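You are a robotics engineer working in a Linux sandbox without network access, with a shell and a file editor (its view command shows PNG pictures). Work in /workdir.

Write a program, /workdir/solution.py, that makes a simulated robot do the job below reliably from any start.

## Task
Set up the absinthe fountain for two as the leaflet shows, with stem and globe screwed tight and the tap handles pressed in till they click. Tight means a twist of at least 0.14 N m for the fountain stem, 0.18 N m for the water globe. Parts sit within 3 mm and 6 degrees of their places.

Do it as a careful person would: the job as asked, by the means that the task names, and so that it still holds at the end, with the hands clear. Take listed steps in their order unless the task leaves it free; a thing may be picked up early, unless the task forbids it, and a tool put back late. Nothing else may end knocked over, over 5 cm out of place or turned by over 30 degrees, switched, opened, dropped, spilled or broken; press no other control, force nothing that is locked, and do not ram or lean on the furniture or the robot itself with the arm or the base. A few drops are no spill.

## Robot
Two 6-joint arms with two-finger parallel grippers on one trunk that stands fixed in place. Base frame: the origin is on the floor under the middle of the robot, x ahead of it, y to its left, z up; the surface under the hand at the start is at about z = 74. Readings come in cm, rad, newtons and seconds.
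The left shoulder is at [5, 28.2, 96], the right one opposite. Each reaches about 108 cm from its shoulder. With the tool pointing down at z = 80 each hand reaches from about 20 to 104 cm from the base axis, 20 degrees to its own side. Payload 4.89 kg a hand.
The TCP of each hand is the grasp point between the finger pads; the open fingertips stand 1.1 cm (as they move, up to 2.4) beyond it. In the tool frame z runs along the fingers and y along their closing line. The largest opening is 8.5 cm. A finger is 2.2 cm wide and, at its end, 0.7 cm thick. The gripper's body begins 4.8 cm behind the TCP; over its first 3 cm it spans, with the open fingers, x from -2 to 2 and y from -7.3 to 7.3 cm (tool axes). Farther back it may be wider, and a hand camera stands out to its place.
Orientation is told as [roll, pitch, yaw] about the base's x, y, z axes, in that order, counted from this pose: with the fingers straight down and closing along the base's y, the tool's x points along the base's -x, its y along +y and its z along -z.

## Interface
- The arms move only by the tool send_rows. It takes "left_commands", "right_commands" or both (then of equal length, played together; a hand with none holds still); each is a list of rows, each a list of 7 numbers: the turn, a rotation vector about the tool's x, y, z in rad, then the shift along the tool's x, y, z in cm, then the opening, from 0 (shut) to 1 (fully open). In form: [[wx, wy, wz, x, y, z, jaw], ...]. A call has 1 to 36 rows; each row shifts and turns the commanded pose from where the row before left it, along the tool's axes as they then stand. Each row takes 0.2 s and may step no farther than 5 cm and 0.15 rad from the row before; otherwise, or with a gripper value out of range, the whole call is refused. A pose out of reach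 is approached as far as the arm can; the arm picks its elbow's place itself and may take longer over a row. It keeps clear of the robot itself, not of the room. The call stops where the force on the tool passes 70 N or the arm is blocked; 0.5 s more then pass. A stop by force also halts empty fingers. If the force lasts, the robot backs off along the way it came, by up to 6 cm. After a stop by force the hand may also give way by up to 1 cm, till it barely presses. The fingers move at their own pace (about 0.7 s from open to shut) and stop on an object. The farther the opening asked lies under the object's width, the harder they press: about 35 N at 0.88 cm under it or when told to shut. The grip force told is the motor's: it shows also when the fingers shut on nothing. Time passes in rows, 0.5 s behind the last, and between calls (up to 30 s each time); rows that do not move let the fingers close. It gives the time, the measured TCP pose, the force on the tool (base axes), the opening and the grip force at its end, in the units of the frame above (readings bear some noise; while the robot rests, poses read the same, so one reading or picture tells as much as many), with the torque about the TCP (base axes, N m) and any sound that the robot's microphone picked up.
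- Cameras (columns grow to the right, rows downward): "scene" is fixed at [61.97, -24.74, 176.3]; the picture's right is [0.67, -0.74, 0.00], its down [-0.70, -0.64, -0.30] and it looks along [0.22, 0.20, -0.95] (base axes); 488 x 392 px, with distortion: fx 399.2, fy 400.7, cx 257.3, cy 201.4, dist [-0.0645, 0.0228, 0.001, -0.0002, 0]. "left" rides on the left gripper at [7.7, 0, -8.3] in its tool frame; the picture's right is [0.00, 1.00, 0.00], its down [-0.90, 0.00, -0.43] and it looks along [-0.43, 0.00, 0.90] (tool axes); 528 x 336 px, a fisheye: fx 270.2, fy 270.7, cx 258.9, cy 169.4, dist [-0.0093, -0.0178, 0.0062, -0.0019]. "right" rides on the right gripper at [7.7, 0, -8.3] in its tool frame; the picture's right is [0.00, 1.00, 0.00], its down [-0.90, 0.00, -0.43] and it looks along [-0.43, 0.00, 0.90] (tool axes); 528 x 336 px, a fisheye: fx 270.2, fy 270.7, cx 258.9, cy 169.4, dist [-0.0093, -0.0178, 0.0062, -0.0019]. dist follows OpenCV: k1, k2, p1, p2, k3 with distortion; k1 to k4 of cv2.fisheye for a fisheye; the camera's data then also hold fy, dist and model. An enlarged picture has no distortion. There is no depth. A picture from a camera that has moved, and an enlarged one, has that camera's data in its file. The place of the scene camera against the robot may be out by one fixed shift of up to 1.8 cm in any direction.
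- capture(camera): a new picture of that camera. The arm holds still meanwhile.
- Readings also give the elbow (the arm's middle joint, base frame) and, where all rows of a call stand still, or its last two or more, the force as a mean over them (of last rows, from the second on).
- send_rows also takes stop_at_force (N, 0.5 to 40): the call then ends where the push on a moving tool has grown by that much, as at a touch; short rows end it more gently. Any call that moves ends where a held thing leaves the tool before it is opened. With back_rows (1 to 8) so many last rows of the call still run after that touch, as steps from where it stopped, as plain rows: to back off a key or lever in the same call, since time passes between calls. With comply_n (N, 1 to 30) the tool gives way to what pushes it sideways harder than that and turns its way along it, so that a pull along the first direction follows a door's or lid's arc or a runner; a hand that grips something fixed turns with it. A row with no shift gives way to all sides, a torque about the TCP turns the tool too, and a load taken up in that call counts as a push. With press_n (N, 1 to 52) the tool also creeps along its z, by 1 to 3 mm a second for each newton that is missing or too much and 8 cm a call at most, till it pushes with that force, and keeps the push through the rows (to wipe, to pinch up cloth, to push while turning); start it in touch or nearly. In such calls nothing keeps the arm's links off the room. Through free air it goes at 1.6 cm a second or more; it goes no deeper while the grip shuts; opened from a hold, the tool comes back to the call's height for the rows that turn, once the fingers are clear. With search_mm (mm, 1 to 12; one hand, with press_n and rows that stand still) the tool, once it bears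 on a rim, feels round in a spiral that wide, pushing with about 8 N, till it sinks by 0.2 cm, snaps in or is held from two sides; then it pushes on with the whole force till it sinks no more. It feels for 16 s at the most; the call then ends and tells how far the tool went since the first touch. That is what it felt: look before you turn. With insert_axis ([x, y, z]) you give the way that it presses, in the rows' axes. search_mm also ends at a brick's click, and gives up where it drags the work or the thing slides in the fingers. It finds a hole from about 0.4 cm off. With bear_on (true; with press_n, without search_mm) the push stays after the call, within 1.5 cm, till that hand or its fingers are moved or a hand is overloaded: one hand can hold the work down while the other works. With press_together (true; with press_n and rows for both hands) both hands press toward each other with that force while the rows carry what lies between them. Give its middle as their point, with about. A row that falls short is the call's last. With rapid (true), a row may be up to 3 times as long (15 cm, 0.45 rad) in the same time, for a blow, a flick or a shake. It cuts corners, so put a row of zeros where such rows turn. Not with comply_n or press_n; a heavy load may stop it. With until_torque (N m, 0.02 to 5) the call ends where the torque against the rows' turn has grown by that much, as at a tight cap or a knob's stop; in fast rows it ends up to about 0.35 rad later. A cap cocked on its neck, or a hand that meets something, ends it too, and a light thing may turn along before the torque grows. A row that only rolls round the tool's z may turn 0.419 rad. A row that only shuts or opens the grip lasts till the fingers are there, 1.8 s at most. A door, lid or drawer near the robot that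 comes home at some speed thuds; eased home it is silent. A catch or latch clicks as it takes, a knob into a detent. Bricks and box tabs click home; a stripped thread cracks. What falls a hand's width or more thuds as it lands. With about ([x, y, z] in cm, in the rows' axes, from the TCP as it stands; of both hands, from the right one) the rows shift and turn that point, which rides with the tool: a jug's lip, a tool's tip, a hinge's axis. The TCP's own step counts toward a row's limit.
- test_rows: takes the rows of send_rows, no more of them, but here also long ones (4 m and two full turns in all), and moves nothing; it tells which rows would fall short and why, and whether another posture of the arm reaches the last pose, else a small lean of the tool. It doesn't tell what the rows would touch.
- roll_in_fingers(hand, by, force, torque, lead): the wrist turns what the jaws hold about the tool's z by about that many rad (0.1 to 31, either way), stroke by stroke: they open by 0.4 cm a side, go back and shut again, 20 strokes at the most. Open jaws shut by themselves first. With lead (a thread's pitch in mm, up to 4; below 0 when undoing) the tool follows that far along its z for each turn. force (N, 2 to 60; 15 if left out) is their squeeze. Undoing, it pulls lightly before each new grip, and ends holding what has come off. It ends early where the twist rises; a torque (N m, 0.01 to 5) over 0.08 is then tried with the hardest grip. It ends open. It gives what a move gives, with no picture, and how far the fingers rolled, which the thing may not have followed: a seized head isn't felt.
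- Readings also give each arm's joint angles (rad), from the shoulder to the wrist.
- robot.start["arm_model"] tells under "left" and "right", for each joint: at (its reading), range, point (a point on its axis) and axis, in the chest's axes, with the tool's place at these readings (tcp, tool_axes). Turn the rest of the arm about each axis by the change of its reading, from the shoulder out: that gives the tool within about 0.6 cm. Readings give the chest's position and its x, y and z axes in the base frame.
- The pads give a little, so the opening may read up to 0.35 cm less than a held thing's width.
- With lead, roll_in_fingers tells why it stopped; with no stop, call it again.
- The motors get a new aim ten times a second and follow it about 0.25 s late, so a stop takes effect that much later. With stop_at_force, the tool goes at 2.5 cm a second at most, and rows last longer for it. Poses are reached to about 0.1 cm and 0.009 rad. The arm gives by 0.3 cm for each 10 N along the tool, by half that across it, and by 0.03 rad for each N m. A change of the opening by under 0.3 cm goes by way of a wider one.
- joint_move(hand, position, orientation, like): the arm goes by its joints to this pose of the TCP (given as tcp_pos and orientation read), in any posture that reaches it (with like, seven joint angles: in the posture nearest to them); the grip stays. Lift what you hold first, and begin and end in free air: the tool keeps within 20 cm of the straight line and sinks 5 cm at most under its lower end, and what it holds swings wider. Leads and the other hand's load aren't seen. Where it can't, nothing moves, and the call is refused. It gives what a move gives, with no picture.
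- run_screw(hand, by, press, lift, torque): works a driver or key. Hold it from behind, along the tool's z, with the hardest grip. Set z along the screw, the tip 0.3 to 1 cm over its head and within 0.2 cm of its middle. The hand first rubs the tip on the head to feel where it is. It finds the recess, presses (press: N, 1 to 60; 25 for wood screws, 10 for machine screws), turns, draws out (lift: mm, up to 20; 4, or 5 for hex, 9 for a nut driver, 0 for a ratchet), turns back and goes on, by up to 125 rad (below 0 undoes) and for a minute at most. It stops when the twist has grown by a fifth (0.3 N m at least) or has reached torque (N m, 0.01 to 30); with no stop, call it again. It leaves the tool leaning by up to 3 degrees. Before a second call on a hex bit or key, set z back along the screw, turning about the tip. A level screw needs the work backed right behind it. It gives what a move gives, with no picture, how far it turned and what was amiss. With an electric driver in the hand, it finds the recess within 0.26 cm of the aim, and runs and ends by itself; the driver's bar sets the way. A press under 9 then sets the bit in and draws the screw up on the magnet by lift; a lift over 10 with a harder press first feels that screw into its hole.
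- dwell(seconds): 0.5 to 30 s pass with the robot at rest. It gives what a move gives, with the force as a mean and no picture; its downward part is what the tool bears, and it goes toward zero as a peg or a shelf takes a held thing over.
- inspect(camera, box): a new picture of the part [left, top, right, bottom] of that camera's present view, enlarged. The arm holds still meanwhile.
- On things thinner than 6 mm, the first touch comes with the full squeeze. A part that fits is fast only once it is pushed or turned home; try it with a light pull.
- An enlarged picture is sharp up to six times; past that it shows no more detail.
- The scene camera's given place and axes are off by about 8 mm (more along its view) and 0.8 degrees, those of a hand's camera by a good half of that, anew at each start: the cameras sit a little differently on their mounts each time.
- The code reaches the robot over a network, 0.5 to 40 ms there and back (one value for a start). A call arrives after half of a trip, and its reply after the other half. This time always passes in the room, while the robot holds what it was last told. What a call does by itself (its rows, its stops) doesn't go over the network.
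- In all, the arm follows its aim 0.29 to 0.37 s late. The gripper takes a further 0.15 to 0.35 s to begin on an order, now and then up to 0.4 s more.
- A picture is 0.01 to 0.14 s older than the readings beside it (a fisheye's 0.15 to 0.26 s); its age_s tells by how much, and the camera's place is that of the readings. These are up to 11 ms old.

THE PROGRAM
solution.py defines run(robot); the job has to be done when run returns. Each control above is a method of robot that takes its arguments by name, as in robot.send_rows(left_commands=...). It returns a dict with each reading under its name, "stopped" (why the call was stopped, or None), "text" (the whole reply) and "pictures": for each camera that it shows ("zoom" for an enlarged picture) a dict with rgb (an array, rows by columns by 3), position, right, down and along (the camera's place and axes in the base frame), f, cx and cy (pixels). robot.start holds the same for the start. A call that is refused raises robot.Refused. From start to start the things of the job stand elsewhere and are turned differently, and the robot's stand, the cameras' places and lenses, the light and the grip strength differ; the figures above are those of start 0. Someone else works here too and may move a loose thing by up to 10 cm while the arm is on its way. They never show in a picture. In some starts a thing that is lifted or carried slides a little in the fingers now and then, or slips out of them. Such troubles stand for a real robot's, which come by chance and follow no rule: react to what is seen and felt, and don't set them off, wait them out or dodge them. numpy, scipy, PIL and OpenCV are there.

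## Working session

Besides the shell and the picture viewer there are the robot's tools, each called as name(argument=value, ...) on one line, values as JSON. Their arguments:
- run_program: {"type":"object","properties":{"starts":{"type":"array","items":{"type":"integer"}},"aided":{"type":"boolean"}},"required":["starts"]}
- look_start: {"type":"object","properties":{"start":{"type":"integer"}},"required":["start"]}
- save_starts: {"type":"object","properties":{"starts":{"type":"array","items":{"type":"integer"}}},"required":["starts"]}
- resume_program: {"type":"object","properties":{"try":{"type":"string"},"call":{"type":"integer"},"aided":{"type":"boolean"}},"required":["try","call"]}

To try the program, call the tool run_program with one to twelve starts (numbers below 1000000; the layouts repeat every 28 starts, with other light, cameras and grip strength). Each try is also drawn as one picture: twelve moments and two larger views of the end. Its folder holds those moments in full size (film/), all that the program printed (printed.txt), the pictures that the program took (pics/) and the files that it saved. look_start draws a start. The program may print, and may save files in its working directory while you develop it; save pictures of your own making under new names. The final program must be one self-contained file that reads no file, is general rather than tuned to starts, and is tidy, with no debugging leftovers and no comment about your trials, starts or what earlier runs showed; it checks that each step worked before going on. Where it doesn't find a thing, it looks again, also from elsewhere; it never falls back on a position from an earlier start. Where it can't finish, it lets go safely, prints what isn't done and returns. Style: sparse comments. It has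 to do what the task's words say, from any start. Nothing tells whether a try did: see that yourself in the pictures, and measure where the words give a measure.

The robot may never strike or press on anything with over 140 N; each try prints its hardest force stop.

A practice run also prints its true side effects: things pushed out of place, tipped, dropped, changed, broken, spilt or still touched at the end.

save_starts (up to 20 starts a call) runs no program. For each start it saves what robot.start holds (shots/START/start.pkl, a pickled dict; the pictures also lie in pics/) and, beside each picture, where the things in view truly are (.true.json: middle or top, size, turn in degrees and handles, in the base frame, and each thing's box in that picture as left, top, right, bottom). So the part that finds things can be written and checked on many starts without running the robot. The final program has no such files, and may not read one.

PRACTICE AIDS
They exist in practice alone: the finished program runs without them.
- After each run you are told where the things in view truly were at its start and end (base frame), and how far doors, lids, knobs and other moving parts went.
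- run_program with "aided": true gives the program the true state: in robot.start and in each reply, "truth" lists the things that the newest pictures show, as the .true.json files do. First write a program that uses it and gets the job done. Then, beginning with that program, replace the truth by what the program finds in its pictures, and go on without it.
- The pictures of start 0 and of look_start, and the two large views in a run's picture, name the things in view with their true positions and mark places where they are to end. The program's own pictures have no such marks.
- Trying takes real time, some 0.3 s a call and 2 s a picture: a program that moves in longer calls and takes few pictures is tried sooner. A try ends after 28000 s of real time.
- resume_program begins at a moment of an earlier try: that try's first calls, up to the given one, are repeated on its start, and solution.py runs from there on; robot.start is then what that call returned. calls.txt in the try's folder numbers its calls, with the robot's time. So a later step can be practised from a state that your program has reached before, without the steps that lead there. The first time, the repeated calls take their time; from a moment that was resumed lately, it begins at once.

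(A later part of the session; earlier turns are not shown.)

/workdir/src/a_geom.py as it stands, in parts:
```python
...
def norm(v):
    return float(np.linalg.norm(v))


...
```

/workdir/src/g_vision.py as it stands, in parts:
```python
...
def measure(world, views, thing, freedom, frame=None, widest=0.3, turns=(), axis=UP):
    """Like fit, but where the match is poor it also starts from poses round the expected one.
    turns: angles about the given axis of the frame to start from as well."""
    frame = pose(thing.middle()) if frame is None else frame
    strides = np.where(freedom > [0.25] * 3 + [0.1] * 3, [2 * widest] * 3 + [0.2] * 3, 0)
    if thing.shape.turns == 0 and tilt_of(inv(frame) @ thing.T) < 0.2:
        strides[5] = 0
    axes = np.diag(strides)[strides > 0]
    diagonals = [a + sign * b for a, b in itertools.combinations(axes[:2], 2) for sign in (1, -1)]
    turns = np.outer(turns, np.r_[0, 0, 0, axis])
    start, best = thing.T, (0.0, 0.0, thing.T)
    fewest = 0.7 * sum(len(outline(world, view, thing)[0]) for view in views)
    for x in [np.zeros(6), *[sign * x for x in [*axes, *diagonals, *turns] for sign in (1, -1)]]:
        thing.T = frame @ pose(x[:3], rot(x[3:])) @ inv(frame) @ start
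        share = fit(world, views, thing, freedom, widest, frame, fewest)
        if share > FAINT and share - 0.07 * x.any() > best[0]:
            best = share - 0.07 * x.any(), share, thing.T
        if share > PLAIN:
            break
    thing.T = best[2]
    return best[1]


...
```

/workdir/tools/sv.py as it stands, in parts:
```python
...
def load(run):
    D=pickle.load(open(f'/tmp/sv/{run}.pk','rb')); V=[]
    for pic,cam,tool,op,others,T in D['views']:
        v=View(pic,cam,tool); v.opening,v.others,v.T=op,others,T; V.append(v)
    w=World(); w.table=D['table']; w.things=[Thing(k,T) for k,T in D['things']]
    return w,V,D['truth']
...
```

```bash
cd /workdir; sed -i 's/fewest = 0.7 \* sum/fewest = 0.9 * sum/' src/g_vision.py; (timeout 550 python /tmp/ml1.py 0 026_start{32,39,40,41,42} > /tmp/o0 2>&1 & timeout 550 python /tmp/ml1.py 1 026_start60 027_start{32,60,40,41} >/tmp/o1 2>&1; wait); cat /tmp/o0 /tmp/o1; python - <<'E'
import pickle,numpy as np,collections
R=pickle.load(open('/tmp/ml_0.pk','rb'))+pickle.load(open('/tmp/ml_1.pk','rb'))
K=collections.defaultdict(list)
for run,p,kind,out in R: K[kind].append((out[1][0],np.linalg.norm(out[1][1]),abs(out[1][2]-out[1][3])))
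for k,v in K.items():
    v=np.array(v); print(k,len(v),'share min/med',v[:,0].min().round(2),np.median(v[:,0]).round(2),'err med/max',np.median(v[:,1]).round(2),v[:,1].max().round(2),'tilt max',v[:,2].max().round(1))
E
```

```text
026_start39 (26, 27) stem 0.63 [ 0.47  0.06 -0.1 ] tilt 2.0/1 | 0.63 [ 0.47  0.06 -0.1 ] tilt 2.0/1
026_start41 (229, 230) sugar 0.51 [-0.02 -0.    0.17] tilt 2.4/0 | 0.43 [-0.05  0.02  0.12] tilt 2.8/0
142
027_start32 (31, 32) sugar 0.61 [ 0.01 -0.4   1.41] tilt 9.9/0 | 0.42 [-0.   -0.04  0.1 ] tilt 1.5/0
027_start32 (33, 34) sugar 0.54 [-0.1  -0.06  1.47] tilt 0.4/10 | 0.42 [-0.1  -0.06  1.47] tilt 0.4/10
027_start32 (200, 201) sugar 0.61 [0.01 0.22 0.02] tilt 3.1/0 | 0.61 [0.01 0.22 0.02] tilt 3.1/0
027_start60 (40, 41) stem 0.59 [-0.02 -0.25 -0.  ] tilt 0.2/0 | 0.59 [-0.02 -0.25 -0.  ] tilt 0.2/0
027_start60 (64, 65) handle 0.52 [-0.05  0.    0.06] tilt 0.8/0 | 0.51 [-0.05  0.    0.06] tilt 0.8/0
027_start40 (188, 189) sugar 0.53 [0.06 0.06 0.06] tilt 0.6/1 | 0.49 [0.06 0.06 0.06] tilt 0.6/1
144
sugar 56 share min/med 0.42 0.53 err med/max 0.11 1.47 tilt max 9.6
stem 20 share min/med 0.54 0.62 err med/max 0.12 0.48 tilt max 1.7
bar 21 share min/med 0.43 0.5 err med/max 0.11 0.2 tilt max 1.2
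handle 41 share min/med 0.42 0.52 err med/max 0.12 0.2 tilt max 1.9
globe 20 share min/med 0.38 0.48 err med/max 0.1 0.18 tilt max 1.0
basket 20 share min/med 0.46 0.49 err med/max 0.13 0.17 tilt max 1.5
lid 20 share min/med 0.53 0.57 err med/max 0.13 0.2 tilt max 0.8
glass 46 share min/med 0.49 0.56 err med/max 0.13 0.22 tilt max 0.8
spoon 42 share min/med 0.36 0.55 err med/max 0.08 0.21 tilt max 2.3
```

```bash
cd /workdir; cat src/a_geom.py src/b_kin.py src/e_world.py
```

```text
"""Sets up the absinthe fountain for two. Lengths are in cm, poses are 4x4 matrices in the base frame."""
import collections
import contextlib
import copy
import functools
import itertools
import math
import re

import cv2
import numpy as np
from scipy.sparse import csgraph
from scipy.spatial import distance
from scipy.spatial.transform import Rotation

HANDS = ("left", "right")
UP = np.array([0.0, 0.0, 1.0])
TOOL_DOWN = np.diag([-1.0, 1.0, -1.0])
rad = math.radians


class Trouble(Exception):
    """A step did not work out."""


class Missing(Trouble):
    """A thing is nowhere to be seen."""


class Lost(Trouble):
    """A thing is not where it was taken to be."""

    def __init__(self, thing, how):
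        super().__init__(f"the {thing.kind} {how}")
        self.thing = thing


# ---------------------------------------------------------------- poses

def vec(*a):
    return np.array(a, float)


def norm(v):
    return float(np.linalg.norm(v))


def unit(v):
    return np.asarray(v, float) / np.linalg.norm(v, axis=-1, keepdims=True)


def wrap(a, period=2 * math.pi):
    return (a + period / 2) % period - period / 2


def rot(w):
    return cv2.Rodrigues(np.asarray(w, float))[0]


def rot_z(a):
    c, s = math.cos(a), math.sin(a)
    return np.array([[c, -s, 0], [s, c, 0], [0, 0, 1.0]])


def rotvec(R):
    return Rotation.from_matrix(R).as_rotvec()


def pose(p=(0, 0, 0), R=None):
    T = np.eye(4)
    T[:3, 3] = p
    if R is not None:
        T[:3, :3] = R
    return T


def inv(T):
    return pose(-T[:3, :3].T @ T[:3, 3], T[:3, :3].T)


def apply(T, P):
    return np.asarray(P, float) @ T[:3, :3].T + T[:3, 3]


def shifted(T, d):
    return pose(T[:3, 3] + d, T[:3, :3])


def turned(T, w, centre):
    """T turned by the rotation vector w about a point."""
    R = rot(w)
    return pose(centre + R @ (T[:3, 3] - centre), R @ T[:3, :3])


def yaw_of(T):
    return math.atan2(T[1, 0], T[0, 0])


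def angle_between(A, B):
    return norm(rotvec(A[:3, :3].T @ B[:3, :3]))


def tilt_of(T):
    return math.acos(np.clip(T[2, 2], -1, 1))


def heading(a):
    return vec(math.cos(a), math.sin(a), 0)


def tool_axes(azimuth, pitch, roll=0.0):
    """Fingers lean from straight down toward the azimuth by pitch; at roll 0 the camera trails below."""
    return rot_z(azimuth) @ rot([0, -pitch, 0]) @ TOOL_DOWN @ rot_z(roll)


def between(A, B, step, turn):
    """Poses on the straight way from A (left out) to B."""
    d = B[:3, 3] - A[:3, 3]
    w = rotvec(A[:3, :3].T @ B[:3, :3])
    n = max(1, math.ceil(norm(d) / step), math.ceil(norm(w) / turn))
    return [pose(A[:3, 3] + d * k / n, A[:3, :3] @ rot(w * k / n)) for k in range(1, n + 1)]


def tool_pose(reply, hand):
    R = Rotation.from_euler("xyz", reply[hand + "_orientation"]).as_matrix()
    return pose(reply[hand + "_tcp_pos"], R @ TOOL_DOWN)


# ---------------------------------------------------------------- the arm's kinematics and bulk

UPPER_ARM, FOREARM, WRIST, TOOL = 42.5, 39.22, 10.0, 24.21
SHOULDER_SIDE, WRIST_SIDE = 13.8, 13.4
JOINT_RANGE = np.array([[-2.9, 2.9], [-1.6, 1.9], [0.14, 2.8], [-1.1, 4.7], [0.3, 2.85], [-3.02, 3.02]])
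FULL_OPENING = 8.5


def side_of(hand):
    return 1 if hand == "left" else -1


def other(hand):
    return "right" if hand == "left" else "left"


def arm_foot(hand):
    return vec(6, 42 * side_of(hand), 96)


def arm_plane(bearing):
    u = np.stack([np.cos(bearing), np.sin(bearing), 0 * bearing], 1)
    return u, np.cross(UP, u)


def joints_for(hand, T):
    """Joint angles (n, 6) for tool poses, in the posture the robot starts in; nan where out of reach."""
    T = np.asarray(T).reshape(-1, 4, 4)
    s = side_of(hand)
    x, z = T[:, :3, 0], T[:, :3, 2]
    d = T[:, :3, 3] - TOOL * z - arm_foot(hand)
    with np.errstate(invalid="ignore", divide="ignore"):
        bearing = np.arctan2(d[:, 1], d[:, 0]) + s * np.arcsin(WRIST_SIDE / np.hypot(d[:, 0], d[:, 1]))
        u, n = arm_plane(bearing)
        a5 = unit(np.cross(z, n))
        r, h = ((d - WRIST * a5) * u).sum(1), d[:, 2] - WRIST * a5[:, 2]
        q3 = np.arccos((r * r + h * h - UPPER_ARM ** 2 - FOREARM ** 2) / (2 * UPPER_ARM * FOREARM))
        q2 = np.arctan2(r, h) - np.arctan2(FOREARM * np.sin(q3), UPPER_ARM + FOREARM * np.cos(q3))
        q4 = wrap(q2 + q3 - np.arctan2(-a5[:, 2], (a5 * u).sum(1)) - 1.8) + 1.8
        q5 = math.pi / 2 + s * np.arcsin(np.clip((z * n).sum(1), -1, 1))
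        q6 = s * np.arctan2((np.cross(a5, x) * z).sum(1), -(a5 * x).sum(1))
    return np.stack([-s * bearing, q2, q3, q4, q5, q6], 1)


def joint_room(q):
    """How far joint angles are from their nearest limit; negative if out of range."""
    return np.nan_to_num(np.minimum(q - JOINT_RANGE[:, 0], JOINT_RANGE[:, 1] - q), nan=-1).min(-1)


def arm_at(hand, q):
    """Tool poses (n, 4, 4) and the centres of the balls that fill the arm (n, m, 3)."""
    s, foot = side_of(hand), arm_foot(hand)
    u, n = arm_plane(-s * q[:, 0])
    sin, cos = (lambda a: np.sin(a)[:, None]), (lambda a: np.cos(a)[:, None])
    elbow = foot + UPPER_ARM * (sin(q[:, 1]) * u + cos(q[:, 1]) * UP)
    w1 = elbow + FOREARM * (sin(q[:, 1] + q[:, 2]) * u + cos(q[:, 1] + q[:, 2]) * UP)
    t = q[:, 1] + q[:, 2] - q[:, 3]
    a5 = cos(t) * u - sin(t) * UP
    z = sin(q[:, 4]) * np.cross(n, a5) - s * cos(q[:, 4]) * n
    x = -cos(q[:, 5]) * a5 + s * sin(q[:, 5]) * np.cross(z, a5)
    w2 = w1 - s * WRIST_SIDE * n
    w3 = w2 + WRIST * a5
    T = np.tile(np.eye(4), (len(q), 1, 1))
    T[:, :3] = np.stack([x, np.cross(z, x), z, w3 + TOOL * z], 2)
    inward = -s * n
    balls = [w1 + (elbow - w1) * k / 8 for k in range(8)]
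    balls += [w1 - 2 * inward, w1 + 6.5 * inward, w2, w2 - 2.5 * a5, w2 + 5 * a5, w3, w3 - 2.5 * z, w3 + 4.5 * z]
    balls += [elbow + k * inward for k in (0, 7, 14.5)]
    balls += [elbow + (foot - elbow) * k / 7 + SHOULDER_SIDE * inward for k in range(1, 6)]
    return T, np.stack(balls, 1)


ARM_RADII = np.array([4.5] * 6 + [5, 5.8] + [4.6] * 8 + [6.4] * 3 + [5.8] * 5)


def fingertip(opening):
    """How far the fingertips stand beyond the TCP."""
    return 2.43 - 5.715 + math.sqrt(5.715 ** 2 - (opening / 2 - 0.55) ** 2)


@functools.cache
def gripper_balls(opening):
    """Rows of x, y, z, radius in the tool frame; the first PAD_BALLS are the pads and their backs."""
    a, tip = opening / 2, fingertip(opening)
    pad = [(x, a + 0.33, tip - 0.33 - z, 0.33) for x in (-0.77, 0, 0.77) for z in (0, 1, 2, 3.1)]
    pad += [(x, a + 0.75, tip - z, 0.65) for x in (-0.3, 0.3) for z in (1.25, 2.4, 3.5)]
    inner, outer = vec(a + 0.7, tip - 4.5), vec(a + 2.6, tip - 5.1)
    knuckle = vec(5.8 + 0.2 * a, -6.5 - 0.45 * a)
    links = [inner, (inner + outer) / 2, outer, (outer + knuckle) / 2, knuckle, 0.6 * inner + 0.4 * vec(1.3, -8)]
    links = [(x, y, z, 0.85) for y, z in links for x in (-1, 1)] + [(0, 1.8, -7.6, 2), (0, 3.6, -9, 2)]
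    body = [(0, 0, -6.7, 1.85), (2.7, 0, -10.7, 1.2), (7.9, 0, -10.2, 2), (5.2, 0, -11.5, 1.1), (0, 0, -12.3, 3.9),
            (0, 0, -16, 4), (-4.7, 0, -9.6, 2), (-4.7, 0, -11.3, 2)]
    mirror = [1, -1, 1, 1]
    return np.vstack([pad, np.multiply(pad, mirror), links, np.multiply(links, mirror), body])


PAD_BALLS = 36


def gripper_parts(T, opening):
    """The gripper's balls at a tool pose, in groups whose hulls cover it."""
    balls = gripper_balls(opening)
    balls = np.c_[apply(T, balls[:, :3]), balls[:, 3] + np.where(np.arange(len(balls)) < PAD_BALLS, 0.12, 0.35)]
    return [*np.split(balls[:PAD_BALLS], 2), *balls[PAD_BALLS:, None]]


# ---------------------------------------------------------------- the room, and ways through it

TABLE_SIZE = vec(70, 106)
ROOMY = 2.5
# The room that a grip needs, and the least that will do where no grip has that.
MARGINS = (0.4, 0.05)
# Ways up and back from the ends of a route.
RETREATS = (4, 0), (9, 0), (16, 0), (28, 0), (0, 6), (0, 13), (4, 7), (10, 12), (20, 14), (32, 20), (4, 24)


class Thing:
    def __init__(self, kind, T):
        self.kind, self.shape, self.T = kind, SHAPES[kind], T
        self.placed = False

    def middle(self):
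        return apply(self.T, self.shape.middle)

    def lies(self):
        return tilt_of(self.T) > 0.3

    def skin(self):
        return apply(self.T, self.shape.skin)

    def distance(self, P, limit):
        return self.shape.distance((P - self.T[:3, 3]) @ self.T[:3, :3], limit)


class Arm:
    """aim: the commanded pose; load: the held thing; grip: its pose in the tool frame; plan: how it was taken;
    swing: how far it may have pivoted between the pads."""

    def __init__(self, hand):
        self.hand, self.mount = hand, MOUNT
        self.T = self.aim = self.force = self.torque = self.load = self.grip = self.plan = None
        self.opening = self.width = FULL_OPENING
        self.swing, self.filled = 0.0, (None, None, None)

    def gape(self):
        return self.opening if self.load is None else self.width

    def carried(self):
        """Points on the load, in the tool frame."""
        if self.load is None:
            return None
        grips = [turned(self.grip, (0, a, 0), self.pinch()) for a in {-self.swing, 0, self.swing}]
        return np.vstack([apply(grip, self.load.shape.skin) for grip in grips])

    def pinch(self):
        return apply(self.grip, self.plan.hold.point)

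    def joints(self):
        return joints_for(self.hand, self.T)[0]

    def bulk(self):
        """Centres and radii of balls round the whole arm."""
        if self.filled[0] is not self.T:
            balls = vec((0, 0, -12, 7), (6, 0, -10, 4), (0, 4, -5, 4), (0, -4, -5, 4), (0, 3, 0, 3), (0, -3, 0, 3))
            arm = arm_at(self.hand, self.joints()[None])[1][0]
            self.filled = self.T, np.vstack([arm, apply(self.T, balls[:, :3])]), np.r_[ARM_RADII, balls[:, 3]]
        return self.filled[1:]

    def parts(self):
        return [*np.column_stack(self.bulk())[:len(ARM_RADII), None], *gripper_parts(self.T, self.width)]


class World:
    """The table's frame has x toward its back wall and y toward its side wall."""

    def __init__(self):
        self.things, self.missing, self.table = [], [], None
        self.floor, self.arms_apart, self.margin, self.seed = TABLE_Z, 1.5, MARGINS[0], 0
        self.arms = {hand: Arm(hand) for hand in HANDS}

    def all(self, kind):
        return [t for t in self.things if t.kind == kind]

    def one(self, kind):
        return next(iter(self.all(kind)), None)

    def copy(self):
        world = copy.copy(self)
        world.things = [copy.copy(thing) for thing in self.things]
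        return world

    def but(self, **changes):
        """The same things and arms, with other margins."""
        world = copy.copy(self)
        vars(world).update(changes)
        return world

    def standing(self):
        return [t for t in self.things if all(t is not arm.load for arm in self.arms.values())]

    def from_rim(self, P):
        """How far points lie inside the table's edge."""
        Q = apply(inv(self.table), P)[..., :2]
        return np.minimum((TABLE_SIZE / 2 - np.abs(Q)).min(-1), (Q.sum(-1) + TABLE_SIZE.sum() / 2 - 7) / 1.41)

    def distance(self, P, limit, things=None, floor=True):
        """How far points are from the things and the table; exact only within each point's limit."""
        d = P[:, 2] - self.floor if floor else np.full(len(P), np.inf)
        low, high = P.T.copy() - limit, P.T.copy() + limit
        for thing in self.standing() if things is None else things:
            middle, half = thing.middle(), np.abs(thing.T[:3, :3]) @ (thing.shape.box[1] - thing.shape.middle) + 0.2
            near = np.flatnonzero(((low < (middle + half)[:, None]) & (high > (middle - half)[:, None])).all(0))
            if len(near):
                d[near] = np.minimum(d[near], thing.distance(P[near], limit[near]))
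        return d

    def touching(self, thing):
        """The thing and those it stands on or against."""
        skin = thing.skin()
        return [thing] + [t for t in self.standing() if t is not thing and t.distance(skin, 0.4).min() < 0.4]

    def slack(self, hand, q, opening, skip=(), load=None, near=None):
        """Room left round arm, gripper and load (points in the tool frame), up to ROOMY, for each posture.
        The pads need no room to speak of from the table and the near things."""
        T, arm = arm_at(hand, q)
        balls = gripper_balls(opening)
        grip = balls[:, :3] @ T[:, :3, :3].transpose(0, 2, 1) + T[:, None, :3, 3]
        P = np.concatenate([grip, arm], 1)
        radii = np.r_[balls[:, 3] + np.where(np.arange(len(balls)) < PAD_BALLS, 0.05, 0.2), ARM_RADII + 1]
        limit = np.tile(radii + ROOMY, len(q))
        far = [t for t in self.standing() if t not in skip and t not in (near or ())]
        room = (self.distance(P.reshape(-1, 3), limit, far, near is None).reshape(len(q), -1) - radii).min(1)
        if near is not None:
            d = self.distance(P.reshape(-1, 3), limit, [t for t in near if t not in skip]).reshape(len(q), -1) - radii
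            room = np.minimum(room, np.minimum(20 * d[:, :PAD_BALLS].min(1), 2 * d[:, PAD_BALLS:].min(1)))
        own = np.linalg.norm(arm[:, :7, None] - grip[:, None, -8:], axis=-1) - balls[-8:, 3]
        room = np.minimum(room, own.min((1, 2)) - 4)
        if load is not None:
            Q = load @ T[:, :3, :3].transpose(0, 2, 1) + T[:, None, :3, 3]
            d = self.distance(Q.reshape(-1, 3), np.full(Q.size // 3, ROOMY), far)
            room = np.minimum(room, d.reshape(len(q), -1).min(1) - 0.1)
            P, radii = np.concatenate([P, Q[:, ::8]], 1), np.r_[radii, np.ones(Q[:, ::8].shape[1])]
        P, radii = P[:, PAD_BALLS - 1:], radii[PAD_BALLS - 1:]
        for normal, wall in zip(self.table[:3, :2].T, TABLE_SIZE / 2 + [1.5, 0]):
            wall = max(wall + normal @ self.table[:3, 3], normal @ arm_foot(hand) + 9.5)
            room = np.minimum(room, 2.5 * (wall - P @ normal - radii).min(1))
        centres, sizes = self.arms[other(hand)].bulk()
        apart = (distance.cdist(centres, P.reshape(-1, 3)) - sizes[:, None]).min(0).reshape(len(q), -1) - radii
        return np.minimum(np.minimum(room, apart.min(1) - self.arms_apart), ROOMY)

    def in_sight(self, hand, eyes, target, skip):
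        """Whether no thing, nor the other arm, stands between the eyes and a point."""
        P = (target + (eyes - target)[:, None] * np.linspace(0.08, 0.9, 24)[:, None]).reshape(-1, 3)
        d = self.distance(P, np.ones(len(P)), [t for t in self.standing() if t not in skip], floor=False)
        balls = np.vstack(self.arms[other(hand)].parts()[:len(ARM_RADII)] + self.arms[other(hand)].parts()[-8:])
        d = np.minimum(d, (distance.cdist(P, balls[:, :3]) - balls[:, 3]).min(1))
        return d.reshape(len(eyes), -1).min(1) > 0.5

    def viewpoints(self, hand, target, ranges, skip=(), pitches=range(-20, 65, 12), rolls=(0,)):
        """Free tool poses from which the hand's camera sees a point clear of the fingers."""
        arm = self.arms[hand]
        sight = rot([0, -0.52, 0]) @ UP
        poses = np.array([pose(target - R @ (MOUNT[:3, 3] + far * sight), R) for far in ranges for pitch in pitches
                          for azimuth in range(-180, 180, 15) for roll in rolls
                          for R in [tool_axes(rad(azimuth), rad(pitch), rad(roll))]])
        q = joints_for(hand, poses)
        keep = joint_room(q) > 0.15
        if keep.any():
            keep[keep] = self.slack(hand, q[keep], arm.gape(), load=arm.carried()) > ROOMY - 0.5
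        if keep.any():
            keep[keep] = self.in_sight(hand, (poses[keep] @ MOUNT)[:, :3, 3], target, skip)
        return poses[keep], q[keep]

    def route(self, hand, start, goal, opening, load=None, skip=()):
        """Postures from one tool pose to another, joined by free straight moves of the joints."""
        ends = [start, goal]
        poses = list(ends)
        for T in ends:
            back = -unit(T[:3, 2] * [1, 1, 0] + [1e-3, 0, 0])
            poses += [shifted(T, up * UP + out * back) for up, out in RETREATS]
            poses += [shifted(T, 5 * UP + 9 * side * np.cross(back, UP)) for side in (1, -1)]
        rng = np.random.default_rng(self.seed)
        for _ in range(70):
            bearing = rng.uniform(-1.1, 0.3) * side_of(hand)
            p = arm_foot(hand) + rng.uniform(45, 90) * heading(bearing) + rng.uniform(2, 34) * UP
            poses.append(pose(p, tool_axes(bearing + rng.normal(0, 0.7), rng.uniform(0, 1.1), rng.normal(0, 0.7))))
        q = joints_for(hand, np.array(poses))
        if np.isnan(q[:2]).any():
            return None
        q = q[np.r_[True, True, joint_room(q[2:]) > 0.05]]
        room = self.slack(hand, q, opening, skip, load)
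        T = arm_at(hand, q)[0]

        def wanted(T):
            ramps = [room[k] + 0.25 * np.linalg.norm(T[:, :3, 3] - ends[k][:3, 3], axis=1) - 0.25 for k in (0, 1)]
            return np.minimum(np.minimum(*ramps), ROOMY - 0.5)

        keep = room >= wanted(T)
        q, T = q[keep], T[keep]
        cost = distance.cdist(T[:, :3, 3], T[:, :3, 3]) + 22 * distance.cdist(q, q) + 12
        free = set()
        for _ in range(250):
            before = csgraph.dijkstra(cost, indices=0, return_predecessors=True)[1]
            if before[1] < 0:
                return None
            path = [1]
            while path[0]:
                path.insert(0, before[path[0]])
            for a, b in zip(path, path[1:]):
                if (a, b) not in free:
                    way = np.linspace(q[a], q[b], max(4, int(cost[a, b] / 2.2)))
                    if (self.slack(hand, way, opening, skip, load) < wanted(arm_at(hand, way)[0])).any():
                        cost[a, b] = cost[b, a] = 0
                        break
                    free.add((a, b))
            else:
                return q[path]
        return None
```

```bash
cd /workdir; cat src/f_robot.py src/h_survey.py
```

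```text
# ---------------------------------------------------------------- moving and looking

# Seconds till fingers that have lost their load show it by their opening.
FINGER_TIME = 0.7


def eased(length, top, gain):
    """Fractions of a way, with steps that grow and shrink by gain and stay under top."""
    n = 1
    while True:
        steps = np.minimum(np.minimum(np.arange(1, n + 1), np.arange(n, 0, -1)) * gain, top)
        if steps.sum() >= length:
            return np.cumsum(steps) / steps.sum()
        n += 1


class Rig:
    """latched: whether the last sound of a catch was that of taking, not of coming loose."""

    def __init__(self, robot, world):
        self.robot, self.world, self.arms, self.latched = robot, world, world.arms, False
        self.read(robot.start)

    def listen(self, reply):
        for sound in re.findall(r"\b(snap|click|pop)", " ".join(re.findall("heard.*", reply.get("text") or ""))):
            self.latched = sound != "pop"
        return reply

    def read(self, reply):
        self.listen(reply)
        for hand, arm in self.arms.items():
            arm.T, arm.width = tool_pose(reply, hand), reply[hand + "_gripper_width"]
            arm.force = vec(*reply.get(hand + "_mean force", reply[hand + "_ft_force"]))
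            arm.torque = vec(*reply[hand + "_ft_torque"])
            if arm.load is not None:
                arm.load.T = arm.T @ arm.grip
            if arm.aim is None or norm((arm.aim - arm.T)[:3, 3]) > 1.5 or angle_between(arm.aim, arm.T) > 0.08:
                arm.aim = arm.T

    def check_loads(self):
        for arm in self.arms.values():
            if arm.load is not None and arm.width < arm.opening + 0.13:
                thing, arm.load = arm.load, None
                raise Lost(thing, "slipped out of the fingers")

    def follow(self, ways, still=2, **options):
        """Sends the hands through their lists of poses; returns why it stopped early, if it did."""
        rows, count = {}, max(map(len, ways.values())) + still
        for hand, poses in ways.items():
            arm = self.arms[hand]
            steps = [inv(a) @ b for a, b in zip([arm.aim, *poses], poses)]
            steps += [np.eye(4)] * (count - len(steps))
            jaw = min(1.0, arm.opening / FULL_OPENING)
            rows[hand] = [[*rotvec(D[:3, :3]).tolist(), *D[:3, 3].tolist(), jaw] for D in steps]
        for first in range(0, count, 36):
            reply = self.robot.send_rows(**{h + "_commands": r[first:first + 36] for h, r in rows.items()}, **options)
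            for hand, poses in ways.items():
                if reply["stopped"]:
                    self.arms[hand].aim = None
                elif poses:
                    self.arms[hand].aim = poses[min(first + 35, len(poses) - 1)]
            self.read(reply)
            if "left the tool" in (reply["stopped"] or ""):
                self.read(self.robot.dwell(seconds=FINGER_TIME))
            self.check_loads()
            if reply["stopped"]:
                break
        return reply["stopped"]

    def line(self, hand, goal, speed=2.0, still=2, **options):
        A = self.arms[hand].aim
        d, w = goal[:3, 3] - A[:3, 3], rotvec(A[:3, :3].T @ goal[:3, :3])
        poses = [pose(A[:3, 3] + s * d, A[:3, :3] @ rot(s * w)) for s in eased(max(norm(d), 32 * norm(w)), speed, 0.7)]
        return self.follow({hand: poses}, still, **options)

    def shift(self, hand, d, speed=2.0, **options):
        return self.line(hand, shifted(self.arms[hand].aim, d), speed, **options)

    def travel(self, hand, goal):
        if not any(self.reach(hand, goal, self.world.but(seed=seed)) for seed in range(4)):
            raise Trouble(f"there is no free way for the {hand} arm")

    def reach(self, hand, goal, world):
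        """Takes the hand to a pose, if there is a free way in that world."""
        arm = self.arms[hand]
        path = world.route(hand, arm.T, goal, arm.gape(), arm.carried())
        if path is None:
            return False
        path[0] = joints_for(hand, arm.aim)[0]
        poses = []
        for a, b in zip(path, path[1:]):
            T = arm_at(hand, np.linspace(a, b, 17))[0]
            turn = Rotation.from_matrix(T[1:, :3, :3] @ T[:-1, :3, :3].transpose(0, 2, 1)).magnitude()
            length = 16 * max(np.linalg.norm(np.diff(T[:, :3, 3], axis=0), axis=1).max(), 32 * turn.max())
            poses += list(arm_at(hand, a + np.outer(eased(length, 4.4, 1.5 if arm.load is None else 1.0), b - a))[0])
        stopped = self.follow({hand: poses}, still=3)
        if stopped:
            raise Trouble(f"the {hand} arm was stopped on its way: {stopped}")
        arm.aim = pose(arm.T[:3, 3], arm.aim[:3, :3])
        return True

    def settle(self, hand, point, goal, within=0.06, tries=4):
        """Shifts the hand till a point of the tool frame is at the goal, sideways."""
        arm = self.arms[hand]
        for _ in range(tries):
            miss = goal - apply(arm.T, point)
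            if norm(miss[:2]) < within and abs(miss[2]) < 2.5 * within:
                break
            self.follow({hand: [shifted(arm.aim, 0.85 * miss)]})

    def jaws(self, hand, opening):
        self.arms[hand].opening = opening
        self.follow({hand: []}, still=1)

    def view(self, camera, picture):
        view = View(picture, camera)
        if camera != "scene":
            arm = self.arms[camera]
            view.tool, view.T, view.opening = arm.T, arm.T @ arm.mount, arm.width
        view.others = [part for arm in self.arms.values() if arm.hand != camera for part in arm.parts()]
        return view

    def capture(self, camera):
        return self.view(camera, self.listen(self.robot.capture(camera=camera))["pictures"][camera])

    def zoom(self, hand, points):
        """A picture of the points from where the hand is, enlarged as far as they allow."""
        lens = self.view(hand, self.robot.start["pictures"][hand])
        uv = np.clip(lens.project(points), 0, lens.size)
        half = max(0.56 * np.ptp(uv, axis=0).max() + 8, 37)
        if half > 150:
            return self.capture(hand)
        centre = np.clip((uv.min(0) + uv.max(0)) / 2, half, lens.size - half)
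        box = np.r_[centre - half, centre + half].round().astype(int).tolist()
        return self.view(hand, self.listen(self.robot.inspect(camera=hand, box=box))["pictures"]["zoom"])


# ---------------------------------------------------------------- looking round

RAISED = TABLE_Z + 1.2
STANDS, ON_STAND = (0, 0, TABLE_Z), (0, 0, RAISED)
# The grid step for a search; the tilts about x and y and heights at which a thing is laid out; those it may fall into.
RESTS = {
    "board": (1, [STANDS], []),
    "drying block": (0.7, [STANDS], []),
    "basket": (0.5, [STANDS], [(82, 0, TABLE_Z), (180, 0, TABLE_Z)]),
    "lid": (0.5, [STANDS], [(127, 0, TABLE_Z)]),
    "stem": (0.5, [ON_STAND, STANDS], [(90, 0, TABLE_Z)]),
    "glass": (0.5, [STANDS], [(88, 0, TABLE_Z)]),
    "spoon": (0.6, [ON_STAND], [STANDS]),
    "spoon rest": (0.7, [STANDS], []),
    "bar": (0.5, [STANDS], [(90, 0, TABLE_Z), (180, 0, TABLE_Z)]),
    "globe": (1, [STANDS, ON_STAND, (54, 0, TABLE_Z), (71, 0, TABLE_Z)], []),
    "sugar": (0.4, [STANDS], []),
    "handle": (0.4, [STANDS], [(106, 0, TABLE_Z), (0, 68, TABLE_Z)]),
}
PAIRS = ("glass", "spoon", "sugar", "handle")
FURNITURE = ("board", "drying block", "spoon rest")


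def home(hand):
    return pose((41, 23.5 * side_of(hand), 124), tool_axes(-0.42 * side_of(hand), 0.45))


def go_home(rig, hands=HANDS):
    away = [hand for hand in hands if norm(rig.arms[hand].T[:3, 3] - home(hand)[:3, 3]) > 1]
    away.sort(key=lambda hand: rig.arms[hand].T[0, 3])
    for hand in [hand for hand in away if not rig.reach(hand, home(hand), rig.world)]:
        rig.travel(hand, home(hand))
    for arm in (rig.arms[hand] for hand in hands):
        if arm.opening < FULL_OPENING:
            rig.jaws(arm.hand, FULL_OPENING)


def vantage(rig, world, hand, target, ranges, dip, eyes=(), skip=()):
    """Takes a hand to where its camera looks down at a point by about dip, and from another side than the eyes."""
    poses, q = world.viewpoints(hand, target, ranges, skip, range(-8, 90, 12))
    sight = target - (poses @ MOUNT)[:, :3, 3]
    far = np.linalg.norm(sight, axis=1)
    cost = far / 30 + 2 * np.abs(sight[:, 2] / far + math.sin(dip)) + 0.3 * np.abs(q - rig.arms[hand].joints()).max(1)
    if len(eyes) and len(poses):
        cost -= 2.5 * np.linalg.norm(np.cross(unit(sight)[:, None], unit(target - eyes)), axis=-1).min(1)
    return any(rig.reach(hand, poses[k], world.but(arms_apart=1.5)) for k in np.argsort(cost)[:12:3])


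def freedom_of(thing):
    return LYING if thing.lies() else FLAT


def on_floors(world, cells):
    """The cells, each raised to the plate or board that it lies over."""
    for floor in (thing for thing in world.things if thing.kind in FLOORS):
        plate = floor.shape.solids[0]
        over = polygon_distance(apply(inv(floor.T), cells), plate.corners) < 0
        cells = cells + np.outer(over, plate.z1 * UP)
    return cells


def find(world, views, kind, step, rests, count, centre=None, reach=0.0, yaws=None):
    """Likely things of a kind with how well they match, the best first."""
    shape, cells, rough = SHAPES[kind], table_cells(world, step, centre, reach), []
    views = [view.without(world.things) for view in views]
    floors = on_floors(world, cells)
    for x, y, z in rests:
        spots = cells if z > TABLE_Z else floors[floors[:, 2] == 0] if centre is None else floors
        rough += candidates(world, views, kind, resting(shape, (rad(x), rad(y), 0), z), spots, step, count, yaws)
    found = []
    for score, T in sorted(rough, key=lambda c: -c[0])[:count + len(rests) - 1]:
        thing = Thing(kind, T)
        found.append((0.65 * fit(world, views, thing, freedom_of(thing), 0.6 * step) + 0.35 * score, thing))
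    return sorted(found, key=lambda f: -f[0])


def sweep(rig, x, y):
    """Both hands go to mirrored places high over the table and take a picture."""
    rig.follow({hand: between(arm.aim, pose((x, y * side_of(hand), 111), TOOL_DOWN), 3.5, 0.1)
                for hand, arm in rig.arms.items()}, still=3)
    return [rig.capture(hand) for hand in HANDS]


def lay_out(rig, views):
    """Finds the table, the leaflet and the base."""
    world = rig.world
    world.things, world.table = [], find_table(views + [rig.capture("scene")])
    if world.table is None:
        return False
    yaws = yaw_of(world.table) + np.radians(np.arange(-125, -54, 5))
    for kind, step, turns in (("leaflet", 2, yaws), ("base", 1.2, None)):
        world.things += [thing for score, thing in find(world, views, kind, step, [STANDS], 2, yaws=turns)[:1]
                         if score > FAINT]
    return len(world.things) == 2


def calibrate_on_base(rig, views):
    """Both cameras look at the base from several sides. Returns their wide pictures."""
    world, base = rig.world.but(floor=TABLE_Z + 20), rig.world.one("base")
    calibrate(world, views, [base], 0.8)
    wide, close = [], []
    for hand in HANDS:
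        poses, q = world.viewpoints(hand, base.middle(), (30, 35, 40), [base], rolls=(-50, 0, 50))
        order = np.argsort(np.abs(q - rig.arms[hand].joints()).max(1))
        order = order[np.abs(q[order, 5]) < 2]
        poses, q = poses[order], q[order]
        if not len(poses):
            raise Trouble(f"the {hand} hand cannot get near the base")
        for n, k in enumerate(sorted(spread(poses[:, :3, :3].reshape(-1, 9), 4), key=lambda k: q[k, 5])):
            if rig.reach(hand, poses[k], world):
                close.append(rig.zoom(hand, base.skin()))
                if n in (0, 3):
                    wide.append(rig.capture(hand))
        if not rig.reach(hand, home(hand), world):
            raise Trouble(f"there is no free way for the {hand} arm")
    for view in views:
        view.layers.clear()
    calibrate(world, views + wide + close, [base], 0.6)
    return wide


def list_parts(world, views):
    table = Thing("table", world.table)
    if fit(world, views, table, FLAT, 2.0) > FAINT:
        world.table = table.T
    for kind, (step, rests, _) in RESTS.items():
        wanted, doubtful = 2 if kind in PAIRS else 1, []
        for score, thing in find(world, views, kind, step, rests, wanted + 2):
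            alone = all(twin.distance(thing.skin(), 0.3).min() > 0.25 for twin in world.all(kind))
            if alone and score < CLEAR:
                doubtful.append(thing.middle())
            elif alone and len(world.all(kind)) < wanted:
                world.things.append(thing)
        if kind not in FURNITURE:
            world.missing += [(kind, hint) for hint in [*doubtful, None, None][:wanted - len(world.all(kind))]]


def survey(rig):
    world = rig.world
    rig.follow({hand: between(arm.aim, pose((*arm.T[:2, 3], 111), TOOL_DOWN), 3, 0.1)
                for hand, arm in rig.arms.items()}, still=0)
    views = sweep(rig, 64, 15) + sweep(rig, 84, 24) + sweep(rig, 44, 22)
    if not lay_out(rig, views):
        views += sweep(rig, 54, 30) + sweep(rig, 74, 14) + sweep(rig, 44, 26)
        if not lay_out(rig, views):
            raise Trouble("the table with the base and the leaflet was not found")
    list_parts(world, views + calibrate_on_base(rig, views))


def views_of(rig, world, target, ranges, dip, count, shoot):
    """Pictures of a point from several sides, by the nearer hand first."""
    views = []
    for hand in sorted(HANDS, key=lambda hand: norm(arm_foot(hand) - target)):
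        if len(views) < count:
            for _ in range(2):
                if vantage(rig, world, hand, target, ranges, dip, np.array([view.T[:3, 3] for view in views])):
                    views.append(shoot(hand))
            rig.reach(hand, home(hand), world)
    return views


def guesses(world, views, kind, centre):
    """How a stray thing may stand, lie or lean near a point: lists of guesses, one for each likely place."""
    step, rests, fallen = RESTS[kind]
    found = find(world, views, kind, step, rests + fallen, 3, centre, 24)
    if found and found[0][0] < 0.4:
        views = [view.without(world.things) for view in views]
        found += [leaning(world, views, thing) for _, thing in found]
    things = [thing for _, thing in sorted(found, key=lambda f: -f[0])]
    while things:
        near = [t for t in things if norm(t.middle() - things[0].middle()) < t.shape.radius / 2 + 1]
        things = [t for t in things if t not in near]
        yield near[:5]


def overlap(thing, others):
    """How deep a thing reaches into the table or into the others."""
    skin = thing.skin()
    return -min(skin[:, 2].min() - TABLE_Z, *[t.distance(skin, 0.1).min() for t in others], 0)


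def matches(world, views, guess):
    """The guess fitted to close pictures, as resting and as leaning on something, with the shares."""
    resting_thing, leaning_thing = copy.copy(guess), copy.copy(guess)
    return [(measure(world, views, resting_thing, freedom_of(guess)), resting_thing),
            (fit(world, views, leaning_thing, LEANING, 0.4) - 0.05, leaning_thing)]


def confirm(rig, world, things):
    """Looks closely at the place of some guesses; returns the one that is borne out, if any."""
    skin = np.vstack([thing.skin() for thing in things])
    views = views_of(rig, world, things[0].middle(), (24, 32, 42), 0.8, 2, lambda hand: rig.zoom(hand, skin))
    if not views:
        return None
    if things[0].kind == "bar":
        things = things + [Thing("bar", turned(t.T, math.pi * t.T[:3, 0], t.middle())) for t in things[:2]]
    found = [match for guess in things for match in matches(world, views, guess)]
    share, thing = max(found, key=lambda f: f[0])
    if 0.15 < share < 0.42:
        found += matches(world, views, leaning(world, [view.without(world.things) for view in views], thing)[1])
    fixed = [t for t in world.things if t.placed or t.kind not in RESTS]
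    found = [(share - 0.1 * (overlap(thing, world.things) > 0.4), thing) for share, thing in found
             if overlap(thing, fixed) < 0.4]
    return max([(CLEAR, None), *found], key=lambda f: f[0])[1]


def search(rig, kind, last):
    """Looks for a thing round where it was last seen, then all over the table."""
    world = rig.world.but(floor=TABLE_Z + SHAPES[kind].box[1, 2] + 1.5)
    areas = list(apply(world.table, [(x, y, 0) for x in (-17, 17) for y in (0, 32, -32)]))
    groups = [areas] if last is None else [[vec(*last[:2], TABLE_Z)], sorted(areas, key=lambda area: norm(area - last))]
    for dip, centre in (look for group in groups for look in itertools.product((1.2, 0.8), group)):
        views = views_of(rig, world, centre, (34, 42, 54), dip, 4, rig.capture)
        for things in itertools.islice(guesses(world, views, kind, centre), 3) if views else ():
            thing = confirm(rig, world, things)
            if thing is not None:
                return thing
    raise Missing(f"the {kind} was not found")


def carry_along(world, before):
    """The parts on the base have moved as it has."""
    base = world.one("base")
    for thing in world.standing():
        if thing.placed:
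            thing.T = base.T @ inv(before) @ thing.T


def check_base(rig, wide):
    """Follows the base where the work, or somebody else, has shifted it."""
    world, base = rig.world, rig.world.one("base")
    views, before = [rig.zoom(hand, base.skin()) for hand in HANDS], base.T
    level = base.T = pose((*before[:2, 3], TABLE_Z), rot_z(yaw_of(before)))
    share = measure(world, views, base, FLAT, widest=0.5)
    if share < 1.5 * FAINT:
        others = world.but(things=[t for t in world.things if t is not base and not t.placed])
        for _, found in find(others, wide, "base", 1.2, [STANDS], 2, base.middle(), 14):
            better = fit(others, views, found, FLAT, 0.5)
            if better > share:
                share, base.T = better, found.T
    if np.abs(base.skin() - apply(level, base.shape.skin)).max() < 0.2:
        base.T = level
    carry_along(world, before)


def is_gone(thing, views):
    """Whether the bare table shows through the place where the thing is taken to be."""
    core = thing.shape.core
    probes = apply(thing.T, core) if core else thing.skin()[spread(thing.skin(), 12)]
    return covered(views, probes, 0.8 if core else 0.3).mean() < 0.35
```

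```bash
cd /workdir; sed -n 50,320p src/i_plan.py
```

```text
RELEASE = {"basket": 0.45, "spoon": 0.08, "sugar": 0.08}
LIFT, HOVER = 2.5, 1.5
# Tilts and heights at which a toppled part may be let go: it comes to stand from them, or at least onto its side.
RIGHTING = {"stem": [(0, 0), (0, 0.8)], "glass": [(0, 0), (0, 0.8)], "bar": [(35, 0), (45, 0), (55, 0)],
            "basket": [(0, 0), (20, 0), (82, 0)], "lid": [(0, 0), (25, 0), (40, 0)]}
# The twist that counts as tight, and that aimed at: more on the stem, or it would turn on with the globe.
TWIST = {"stem": (0.14, 0.33), "globe": (0.18, 0.255)}
# A twist beyond any that the stem's thread holds, how far back from its stop the stem is still tight,
# and how much of a turn the arm's give takes up.
FIRM, STEM_PLAY, WIND_UP = 0.3, rad(8), rad(0.8)
TURN = math.pi / 12


def grips_on(thing):
    holds = HOLDS[thing.kind] + (FALLEN_HOLDS.get(thing.kind, []) if thing.lies() else [])
    return [grip for hold in holds for grip in hold.grips]


def rough_holds(thing, whim):
    """Holds from above across a part, however it lies; the narrowest and most central ones first."""
    skin, azimuths = thing.skin(), np.radians(np.arange(0, 180, 1.5))
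    centre, across = skin.mean(0), arm_plane(azimuths)[1]
    spans = across @ (skin - centre).T
    widths, rng = np.ptp(spans, axis=1), np.random.default_rng(round(100 * whim))
    ways = itertools.product(np.roll(range(len(widths)), -widths.argmin())[::10], (0, 0.27, -0.27))
    for k, aside in sorted(ways, key=lambda way: widths[way[0]] + 8 * abs(way[1]) + whim * rng.normal()):
        frame = inv(thing.T) @ pose(centre + across[k] * (spans[k].max() - widths[k] / 2), rot_z(azimuths[k]))
        reach = min(centre[2] - skin[:, 2].min() - 0.15, 1.3)
        if widths[k] < 6.5 and reach > 0.4:
            yield Hold(0, widths[k], reach + fingertip(widths[k]) - fingertip(0.7 * widths[k]),
                       aside * thing.shape.radius, (0, 180), range(5, 76, 10), play=0.5, rough=True, frame=frame)


def lift_of(thing):
    """A long thing that lies sags between the pads, and is lifted higher."""
    return 7.0 if thing.lies() and thing.kind in TWIST else LIFT


def alike(T, shape):
    """The poses in which the shape looks as it does at T."""
    count = shape.turns or 24
    return np.array([T @ pose(R=rot_z(2 * math.pi * k / count)) for k in range(count)])


def aligned(T, reference, shape):
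    """Of the poses that look like T, the one nearest the reference."""
    a = yaw_of(inv(T) @ reference)
    return T @ pose(R=rot_z(a - wrap(a, 2 * math.pi / shape.turns) if shape.turns else a))


def room_along(world, hand, poses, ways, opening, near, skip=()):
    """The slack at five points of straight ways that start at the poses; negative where the arm cannot follow."""
    T = np.repeat(poses[:, None], 5, 1)
    T[..., :3, 3] += np.reshape(ways, (-1, 1, 3)) * vec(0, 0.15, 0.35, 0.6, 1)[:, None]
    q = joints_for(hand, T).reshape(len(poses), 5, 6)
    free = (joint_room(q).min(1) > 0.02 + 0.15 * world.margin) & (np.abs(np.diff(q, axis=1)).max((1, 2)) < 0.5)
    room = np.full((len(poses), 5), -99.0)
    for k in np.array_split(np.flatnonzero(free), 1 + free.sum() // 60) if free.any() else ():
        room[k] = world.slack(hand, q[k].reshape(-1, 6), opening, skip, near=near).reshape(-1, 5)
    return room


def ways_out(world, hand, tools, opening, near):
    """For tool poses at a thing: the best way to draw the open fingers off it, and the slack on that way."""
    back, each = -tools[:, :3, 2], np.arange(len(tools))
    ways = 7 * unit([back, back + UP, back * [1, 1, 0] + 0.25 * UP])
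    rooms = np.array([room_along(world, hand, tools, way, opening, near) for way in ways])
    best = (rooms[..., 1:].min(-1) + vec(0.1, 0, 0)[:, None]).argmax(0)
    return ways[best, each], rooms[best, each].min(-1)


class Stances:
    """For each hand, grip and like pose of a thing: how good the arm's stance is, and its way out.
    start: where given, only the hands and grips count that can take the thing from those stances."""

    def __init__(self, world, thing, T, rise, grips=None, start=None):
        self.grips = start.grips if start else grips or grips_on(thing)
        self.merits = np.array([[merit] for _, _, merit in self.grips])
        self.poses, self.rise = alike(T, thing.shape), rise
        self.tools = np.array([self.poses @ G for _, G, _ in self.grips])
        self.score = np.full((2, *self.tools.shape[:2]), -np.inf)
        self.way_out = np.zeros((*self.score.shape, 3))
        actual, thing.T = thing.T, T
        near, holds = world.touching(thing), dict.fromkeys(hold for hold, _, _ in self.grips)
        for (h, hand), hold in itertools.product(enumerate(HANDS), holds):
            q = joints_for(hand, self.tools).reshape(*self.tools.shape[:2], 6)
            usable = joint_room(q) > 0.04 + 0.2 * world.margin
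            if start:
                usable &= np.isfinite(start.score[h]).any(-1, keepdims=True)
            g, k = np.nonzero(usable & np.array([[grip[0] is hold] for grip in self.grips]))
            held = room_along(world, hand, self.tools[g, k], rise * UP, hold.width, near, [thing]).min(1)
            g, k, held = (a[held > world.margin] for a in (g, k, held))
            self.way_out[h, g, k], room = ways_out(world, hand, self.tools[g, k], hold.open, near)
            room = np.minimum(held, room)
            ease = np.minimum(room, 2) + 2 * np.minimum(joint_room(q[g, k]), 0.55)
            self.score[h, g, k] = np.where(room > world.margin, ease, -np.inf)
        thing.T = actual

    def any(self):
        return np.isfinite(self.score).any()

    def arcs(self):
        """For a round thing: over how many turns, clockwise from each, the grip stays good."""
        good = np.isfinite(self.score)
        return np.cumprod([np.roll(good, n, -1) for n in range(1, 10)], 0).sum(0) * good

    def worth(self, twisting):
        worth, arcs = self.score + self.merits, self.arcs()
        return np.where((arcs >= 3) & (self.merits > -2), worth + 0.45 * arcs, -np.inf) if twisting else worth

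    def rule_out(self, h, g, k):
        """Drops a stance and those close to it."""
        self.score[h, np.einsum("gkij,ij->gk", self.tools[..., :3, :3], self.tools[g, k, :3, :3]) > 2.8] = -np.inf


class Plan:
    """One grip (the thing's pose in the tool frame) from the thing's pose at the start to a goal."""

    def __init__(self, thing, start, end, h, g, j, k):
        self.thing, self.hand, self.hold, self.grip = thing, HANDS[h], start.grips[g][0], inv(start.grips[g][1])
        self.start, self.goal, self.way_in, self.final = start.poses[j], end.poses[k], start.way_out[h, g, j], False


def any_of(plans):
    return next(filter(None, plans), None)


def best_plan(world, thing, start, end, whim, twisting=False):
    """The best grip that suits both ends and has free ways. whim: how much chance may add to a grip's worth."""
    luck = whim * np.random.default_rng(round(100 * whim)).normal(size=(*start.score.shape[:2], 1))
    for _ in range(8):
        total = end.worth(twisting) + luck + (0 if end is start else start.score.max(-1, keepdims=True))
        if not np.isfinite(total.max()):
            break
        h, g, k = np.unravel_index(total.argmax(), total.shape)
        j = k if end is start else start.score[h, g].argmax()
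        plan = Plan(thing, start, end, h, g, j, k)
        hand, grasp, load = plan.hand, start.tools[g, j], apply(plan.grip, thing.shape.skin)
        lifted, arrival = shifted(grasp, start.rise * UP), shifted(end.tools[g, k], end.rise * UP)
        if world.route(hand, world.arms[hand].T, shifted(grasp, plan.way_in), plan.hold.open) is None:
            start.rule_out(h, g, j)
        elif end is not start and world.route(hand, lifted, arrival, plan.hold.width, load, [thing]) is None:
            end.rule_out(h, g, k)
        else:
            return plan
    return None


def free_spots(world, thing, count):
    """Places on the table with room round them, between the arms and near the thing."""
    cells = table_cells(world, 3) + TABLE_Z * UP
    others = [t for t in world.standing() if t is not thing]
    gap = world.distance(cells + UP, np.full(len(cells), 15.0), others, floor=False)
    gap = np.minimum(gap, world.from_rim(cells)) - np.ptp(thing.shape.box[:, 0]) / 2
    far = distance.cdist(cells[:, :2], [(62, 0), thing.middle()[:2], arm_foot("left")[:2], arm_foot("right")[:2]])
    merit = np.minimum(gap, 5) - far[:, :2] @ (0.08, 0.03) - 0.25 * np.maximum(far[:, 2:].min(1) - 82, 0)
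    merit[gap < 0.8] = -np.inf
    for _ in range(count):
        if np.isfinite(merit.max()):
            spot = cells[merit.argmax()]
            merit[np.linalg.norm(cells - spot, axis=1) < 10] = -np.inf
            yield spot


def plan_aside(world, thing, start, onward, whim, later):
    """A grip that stands the thing on a free spot, from which one of the onward grips can take it later."""
    for spot in free_spots(world, thing, 8) if start.any() and np.isfinite(onward).any() else ():
        for first in range(0, 24 // len(start.poses), 2):
            T = pose(spot, rot_z(first * TURN))
            if np.isfinite(Stances(later, thing, T, LIFT).score + onward).any():
                plan = best_plan(world, thing, start, Stances(world, thing, T, LIFT, start=start), whim)
                if plan is not None:
                    return plan
    return None


def plan_laid(world, thing, start, R, height, whim):
    """A grip that sets the thing on a free spot, tilted as R is and, if it can, with its top toward a hand."""
    hands = [hand for hand, score in zip(HANDS, start.score) if np.isfinite(score).any()]
    top = R[:, 2] if abs(R[2, 2]) < 0.97 else R[:, 0]
    for spot, lean, hand in itertools.product(free_spots(world, thing, 3), (math.pi, 2.2, -2.2, 1.4, -1.4, 0), hands):
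        way = spot - arm_foot(hand)
        turn = rot_z(math.atan2(way[1], way[0]) + lean - math.atan2(top[1], top[0]))
        T = shifted(resting(thing.shape, rotvec(turn @ R), height), spot)
        plan = best_plan(world, thing, start, Stances(world, thing, T, LIFT, start=start), whim)
        if plan is not None:
            return plan
    return None


def righted(thing, hold):
    """Attitudes and heights to which a turn about the hold's closing line brings a thing nearer to standing."""
    R, tilt, across = thing.T[:3, :3], tilt_of(thing.T), (thing.T @ hold.grips[0][1])[:3, 1]
    if not thing.lies():
        return [(R, 0.0), (R, 0.8)]
    axes = [axis for axis in (across, -across) if np.cross(R[:, 2], UP) @ axis > -0.1 and abs(axis @ R[:, 2]) < 0.15]
    return [(rot((tilt - rad(left)) * axis) @ R, height) for left, height in RIGHTING.get(thing.kind, [])
            for axis in axes if rad(left) < tilt - 0.7]


def plan_rough(world, thing, whim):
    """A rough grip that takes a fallen part to a free spot: nearer to standing or, failing that, as it lies."""
    turned_only = None
    for hold in rough_holds(thing, whim):
        start = Stances(world, thing, thing.T, lift_of(thing), hold.grips)
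        plan = any_of(plan_laid(world, thing, start, R, height, whim) for R, height in righted(thing, hold))
        if plan is not None:
            return plan
        if thing.lies():
            turned_only = turned_only or plan_laid(world, thing, start, thing.T[:3, :3], 0.0, whim)
    return turned_only


def arrivals(world, thing, goal):
    """The stances at the thing's place, and how good each hand and grip is there."""
    end = Stances(world, thing, shifted(goal, RELEASE.get(thing.kind, 0) * UP), ENTRY.get(thing.kind, 0) + HOVER)
    return end, end.worth(thing.kind in TWIST).max(-1, keepdims=True)


def plan_move(world, thing, goal, whim=0.0):
    """A grip that takes the thing to its goal, or else to a spot from which another grip does."""
    start, (end, onward) = Stances(world, thing, thing.T, lift_of(thing)), arrivals(world, thing, goal)
    plan = best_plan(world, thing, start, end, whim, thing.kind in TWIST)
    if plan is not None:
        plan.final = True
    elif np.isfinite(onward).any():
        plan = plan_aside(world, thing, start, onward, whim, world)
        if plan is None and thing.lies():
            plan = plan_laid(world, thing, start, thing.T[:3, :3], 0.0, whim)
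    return plan


def plan_again(world, thing, whim, both_ways):
    """A grip on a part that sits on its place; both_ways: with room to turn it a little to either side."""
    stances = Stances(world, thing, thing.T, 0.0)
    if both_ways:
        stances.score = np.min([np.roll(stances.score, n, -1) for n in (-1, 0, 1)], 0)
    return best_plan(world, thing, stances, stances, whim, thing.kind in TWIST and not both_ways)


def best_turn(world, arm, goal, rise):
    """Of the poses that look like the goal, the one to which the hand best brings its load as it sits."""
    stances = Stances(world, arm.load, goal, rise, [(arm.plan.hold, inv(arm.grip), 0.0)])
    worth = (stances.score + 0.2 * stances.arcs())[HANDS.index(arm.hand), 0]
    if not np.isfinite(worth).any():
        raise Trouble(f"the {arm.load.kind} cannot be put down as it sits in the fingers")
    return stances.poses[np.argmax(worth - [0.5 * angle_between(T, arm.T) for T in stances.tools[0]])]


def free_arc(world, arm, axis):
    """How far the hand can turn its load clockwise about an upright axis, with the fingers shut or open."""
    poses = np.array([turned(arm.T, -k * TURN * UP, axis) for k in range(10)])
    near, hold = world.touching(arm.load), arm.plan.hold
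    free = np.r_[True, np.abs(np.diff(joints_for(arm.hand, poses), axis=0)).max(1) < 0.7]
    for opening in (hold.width, hold.open):
        free &= room_along(world, arm.hand, poses, -0.6 * UP, opening, near, [arm.load]).min(1) > world.margin / 2
    return TURN * np.cumprod(free[1:]).sum()
```

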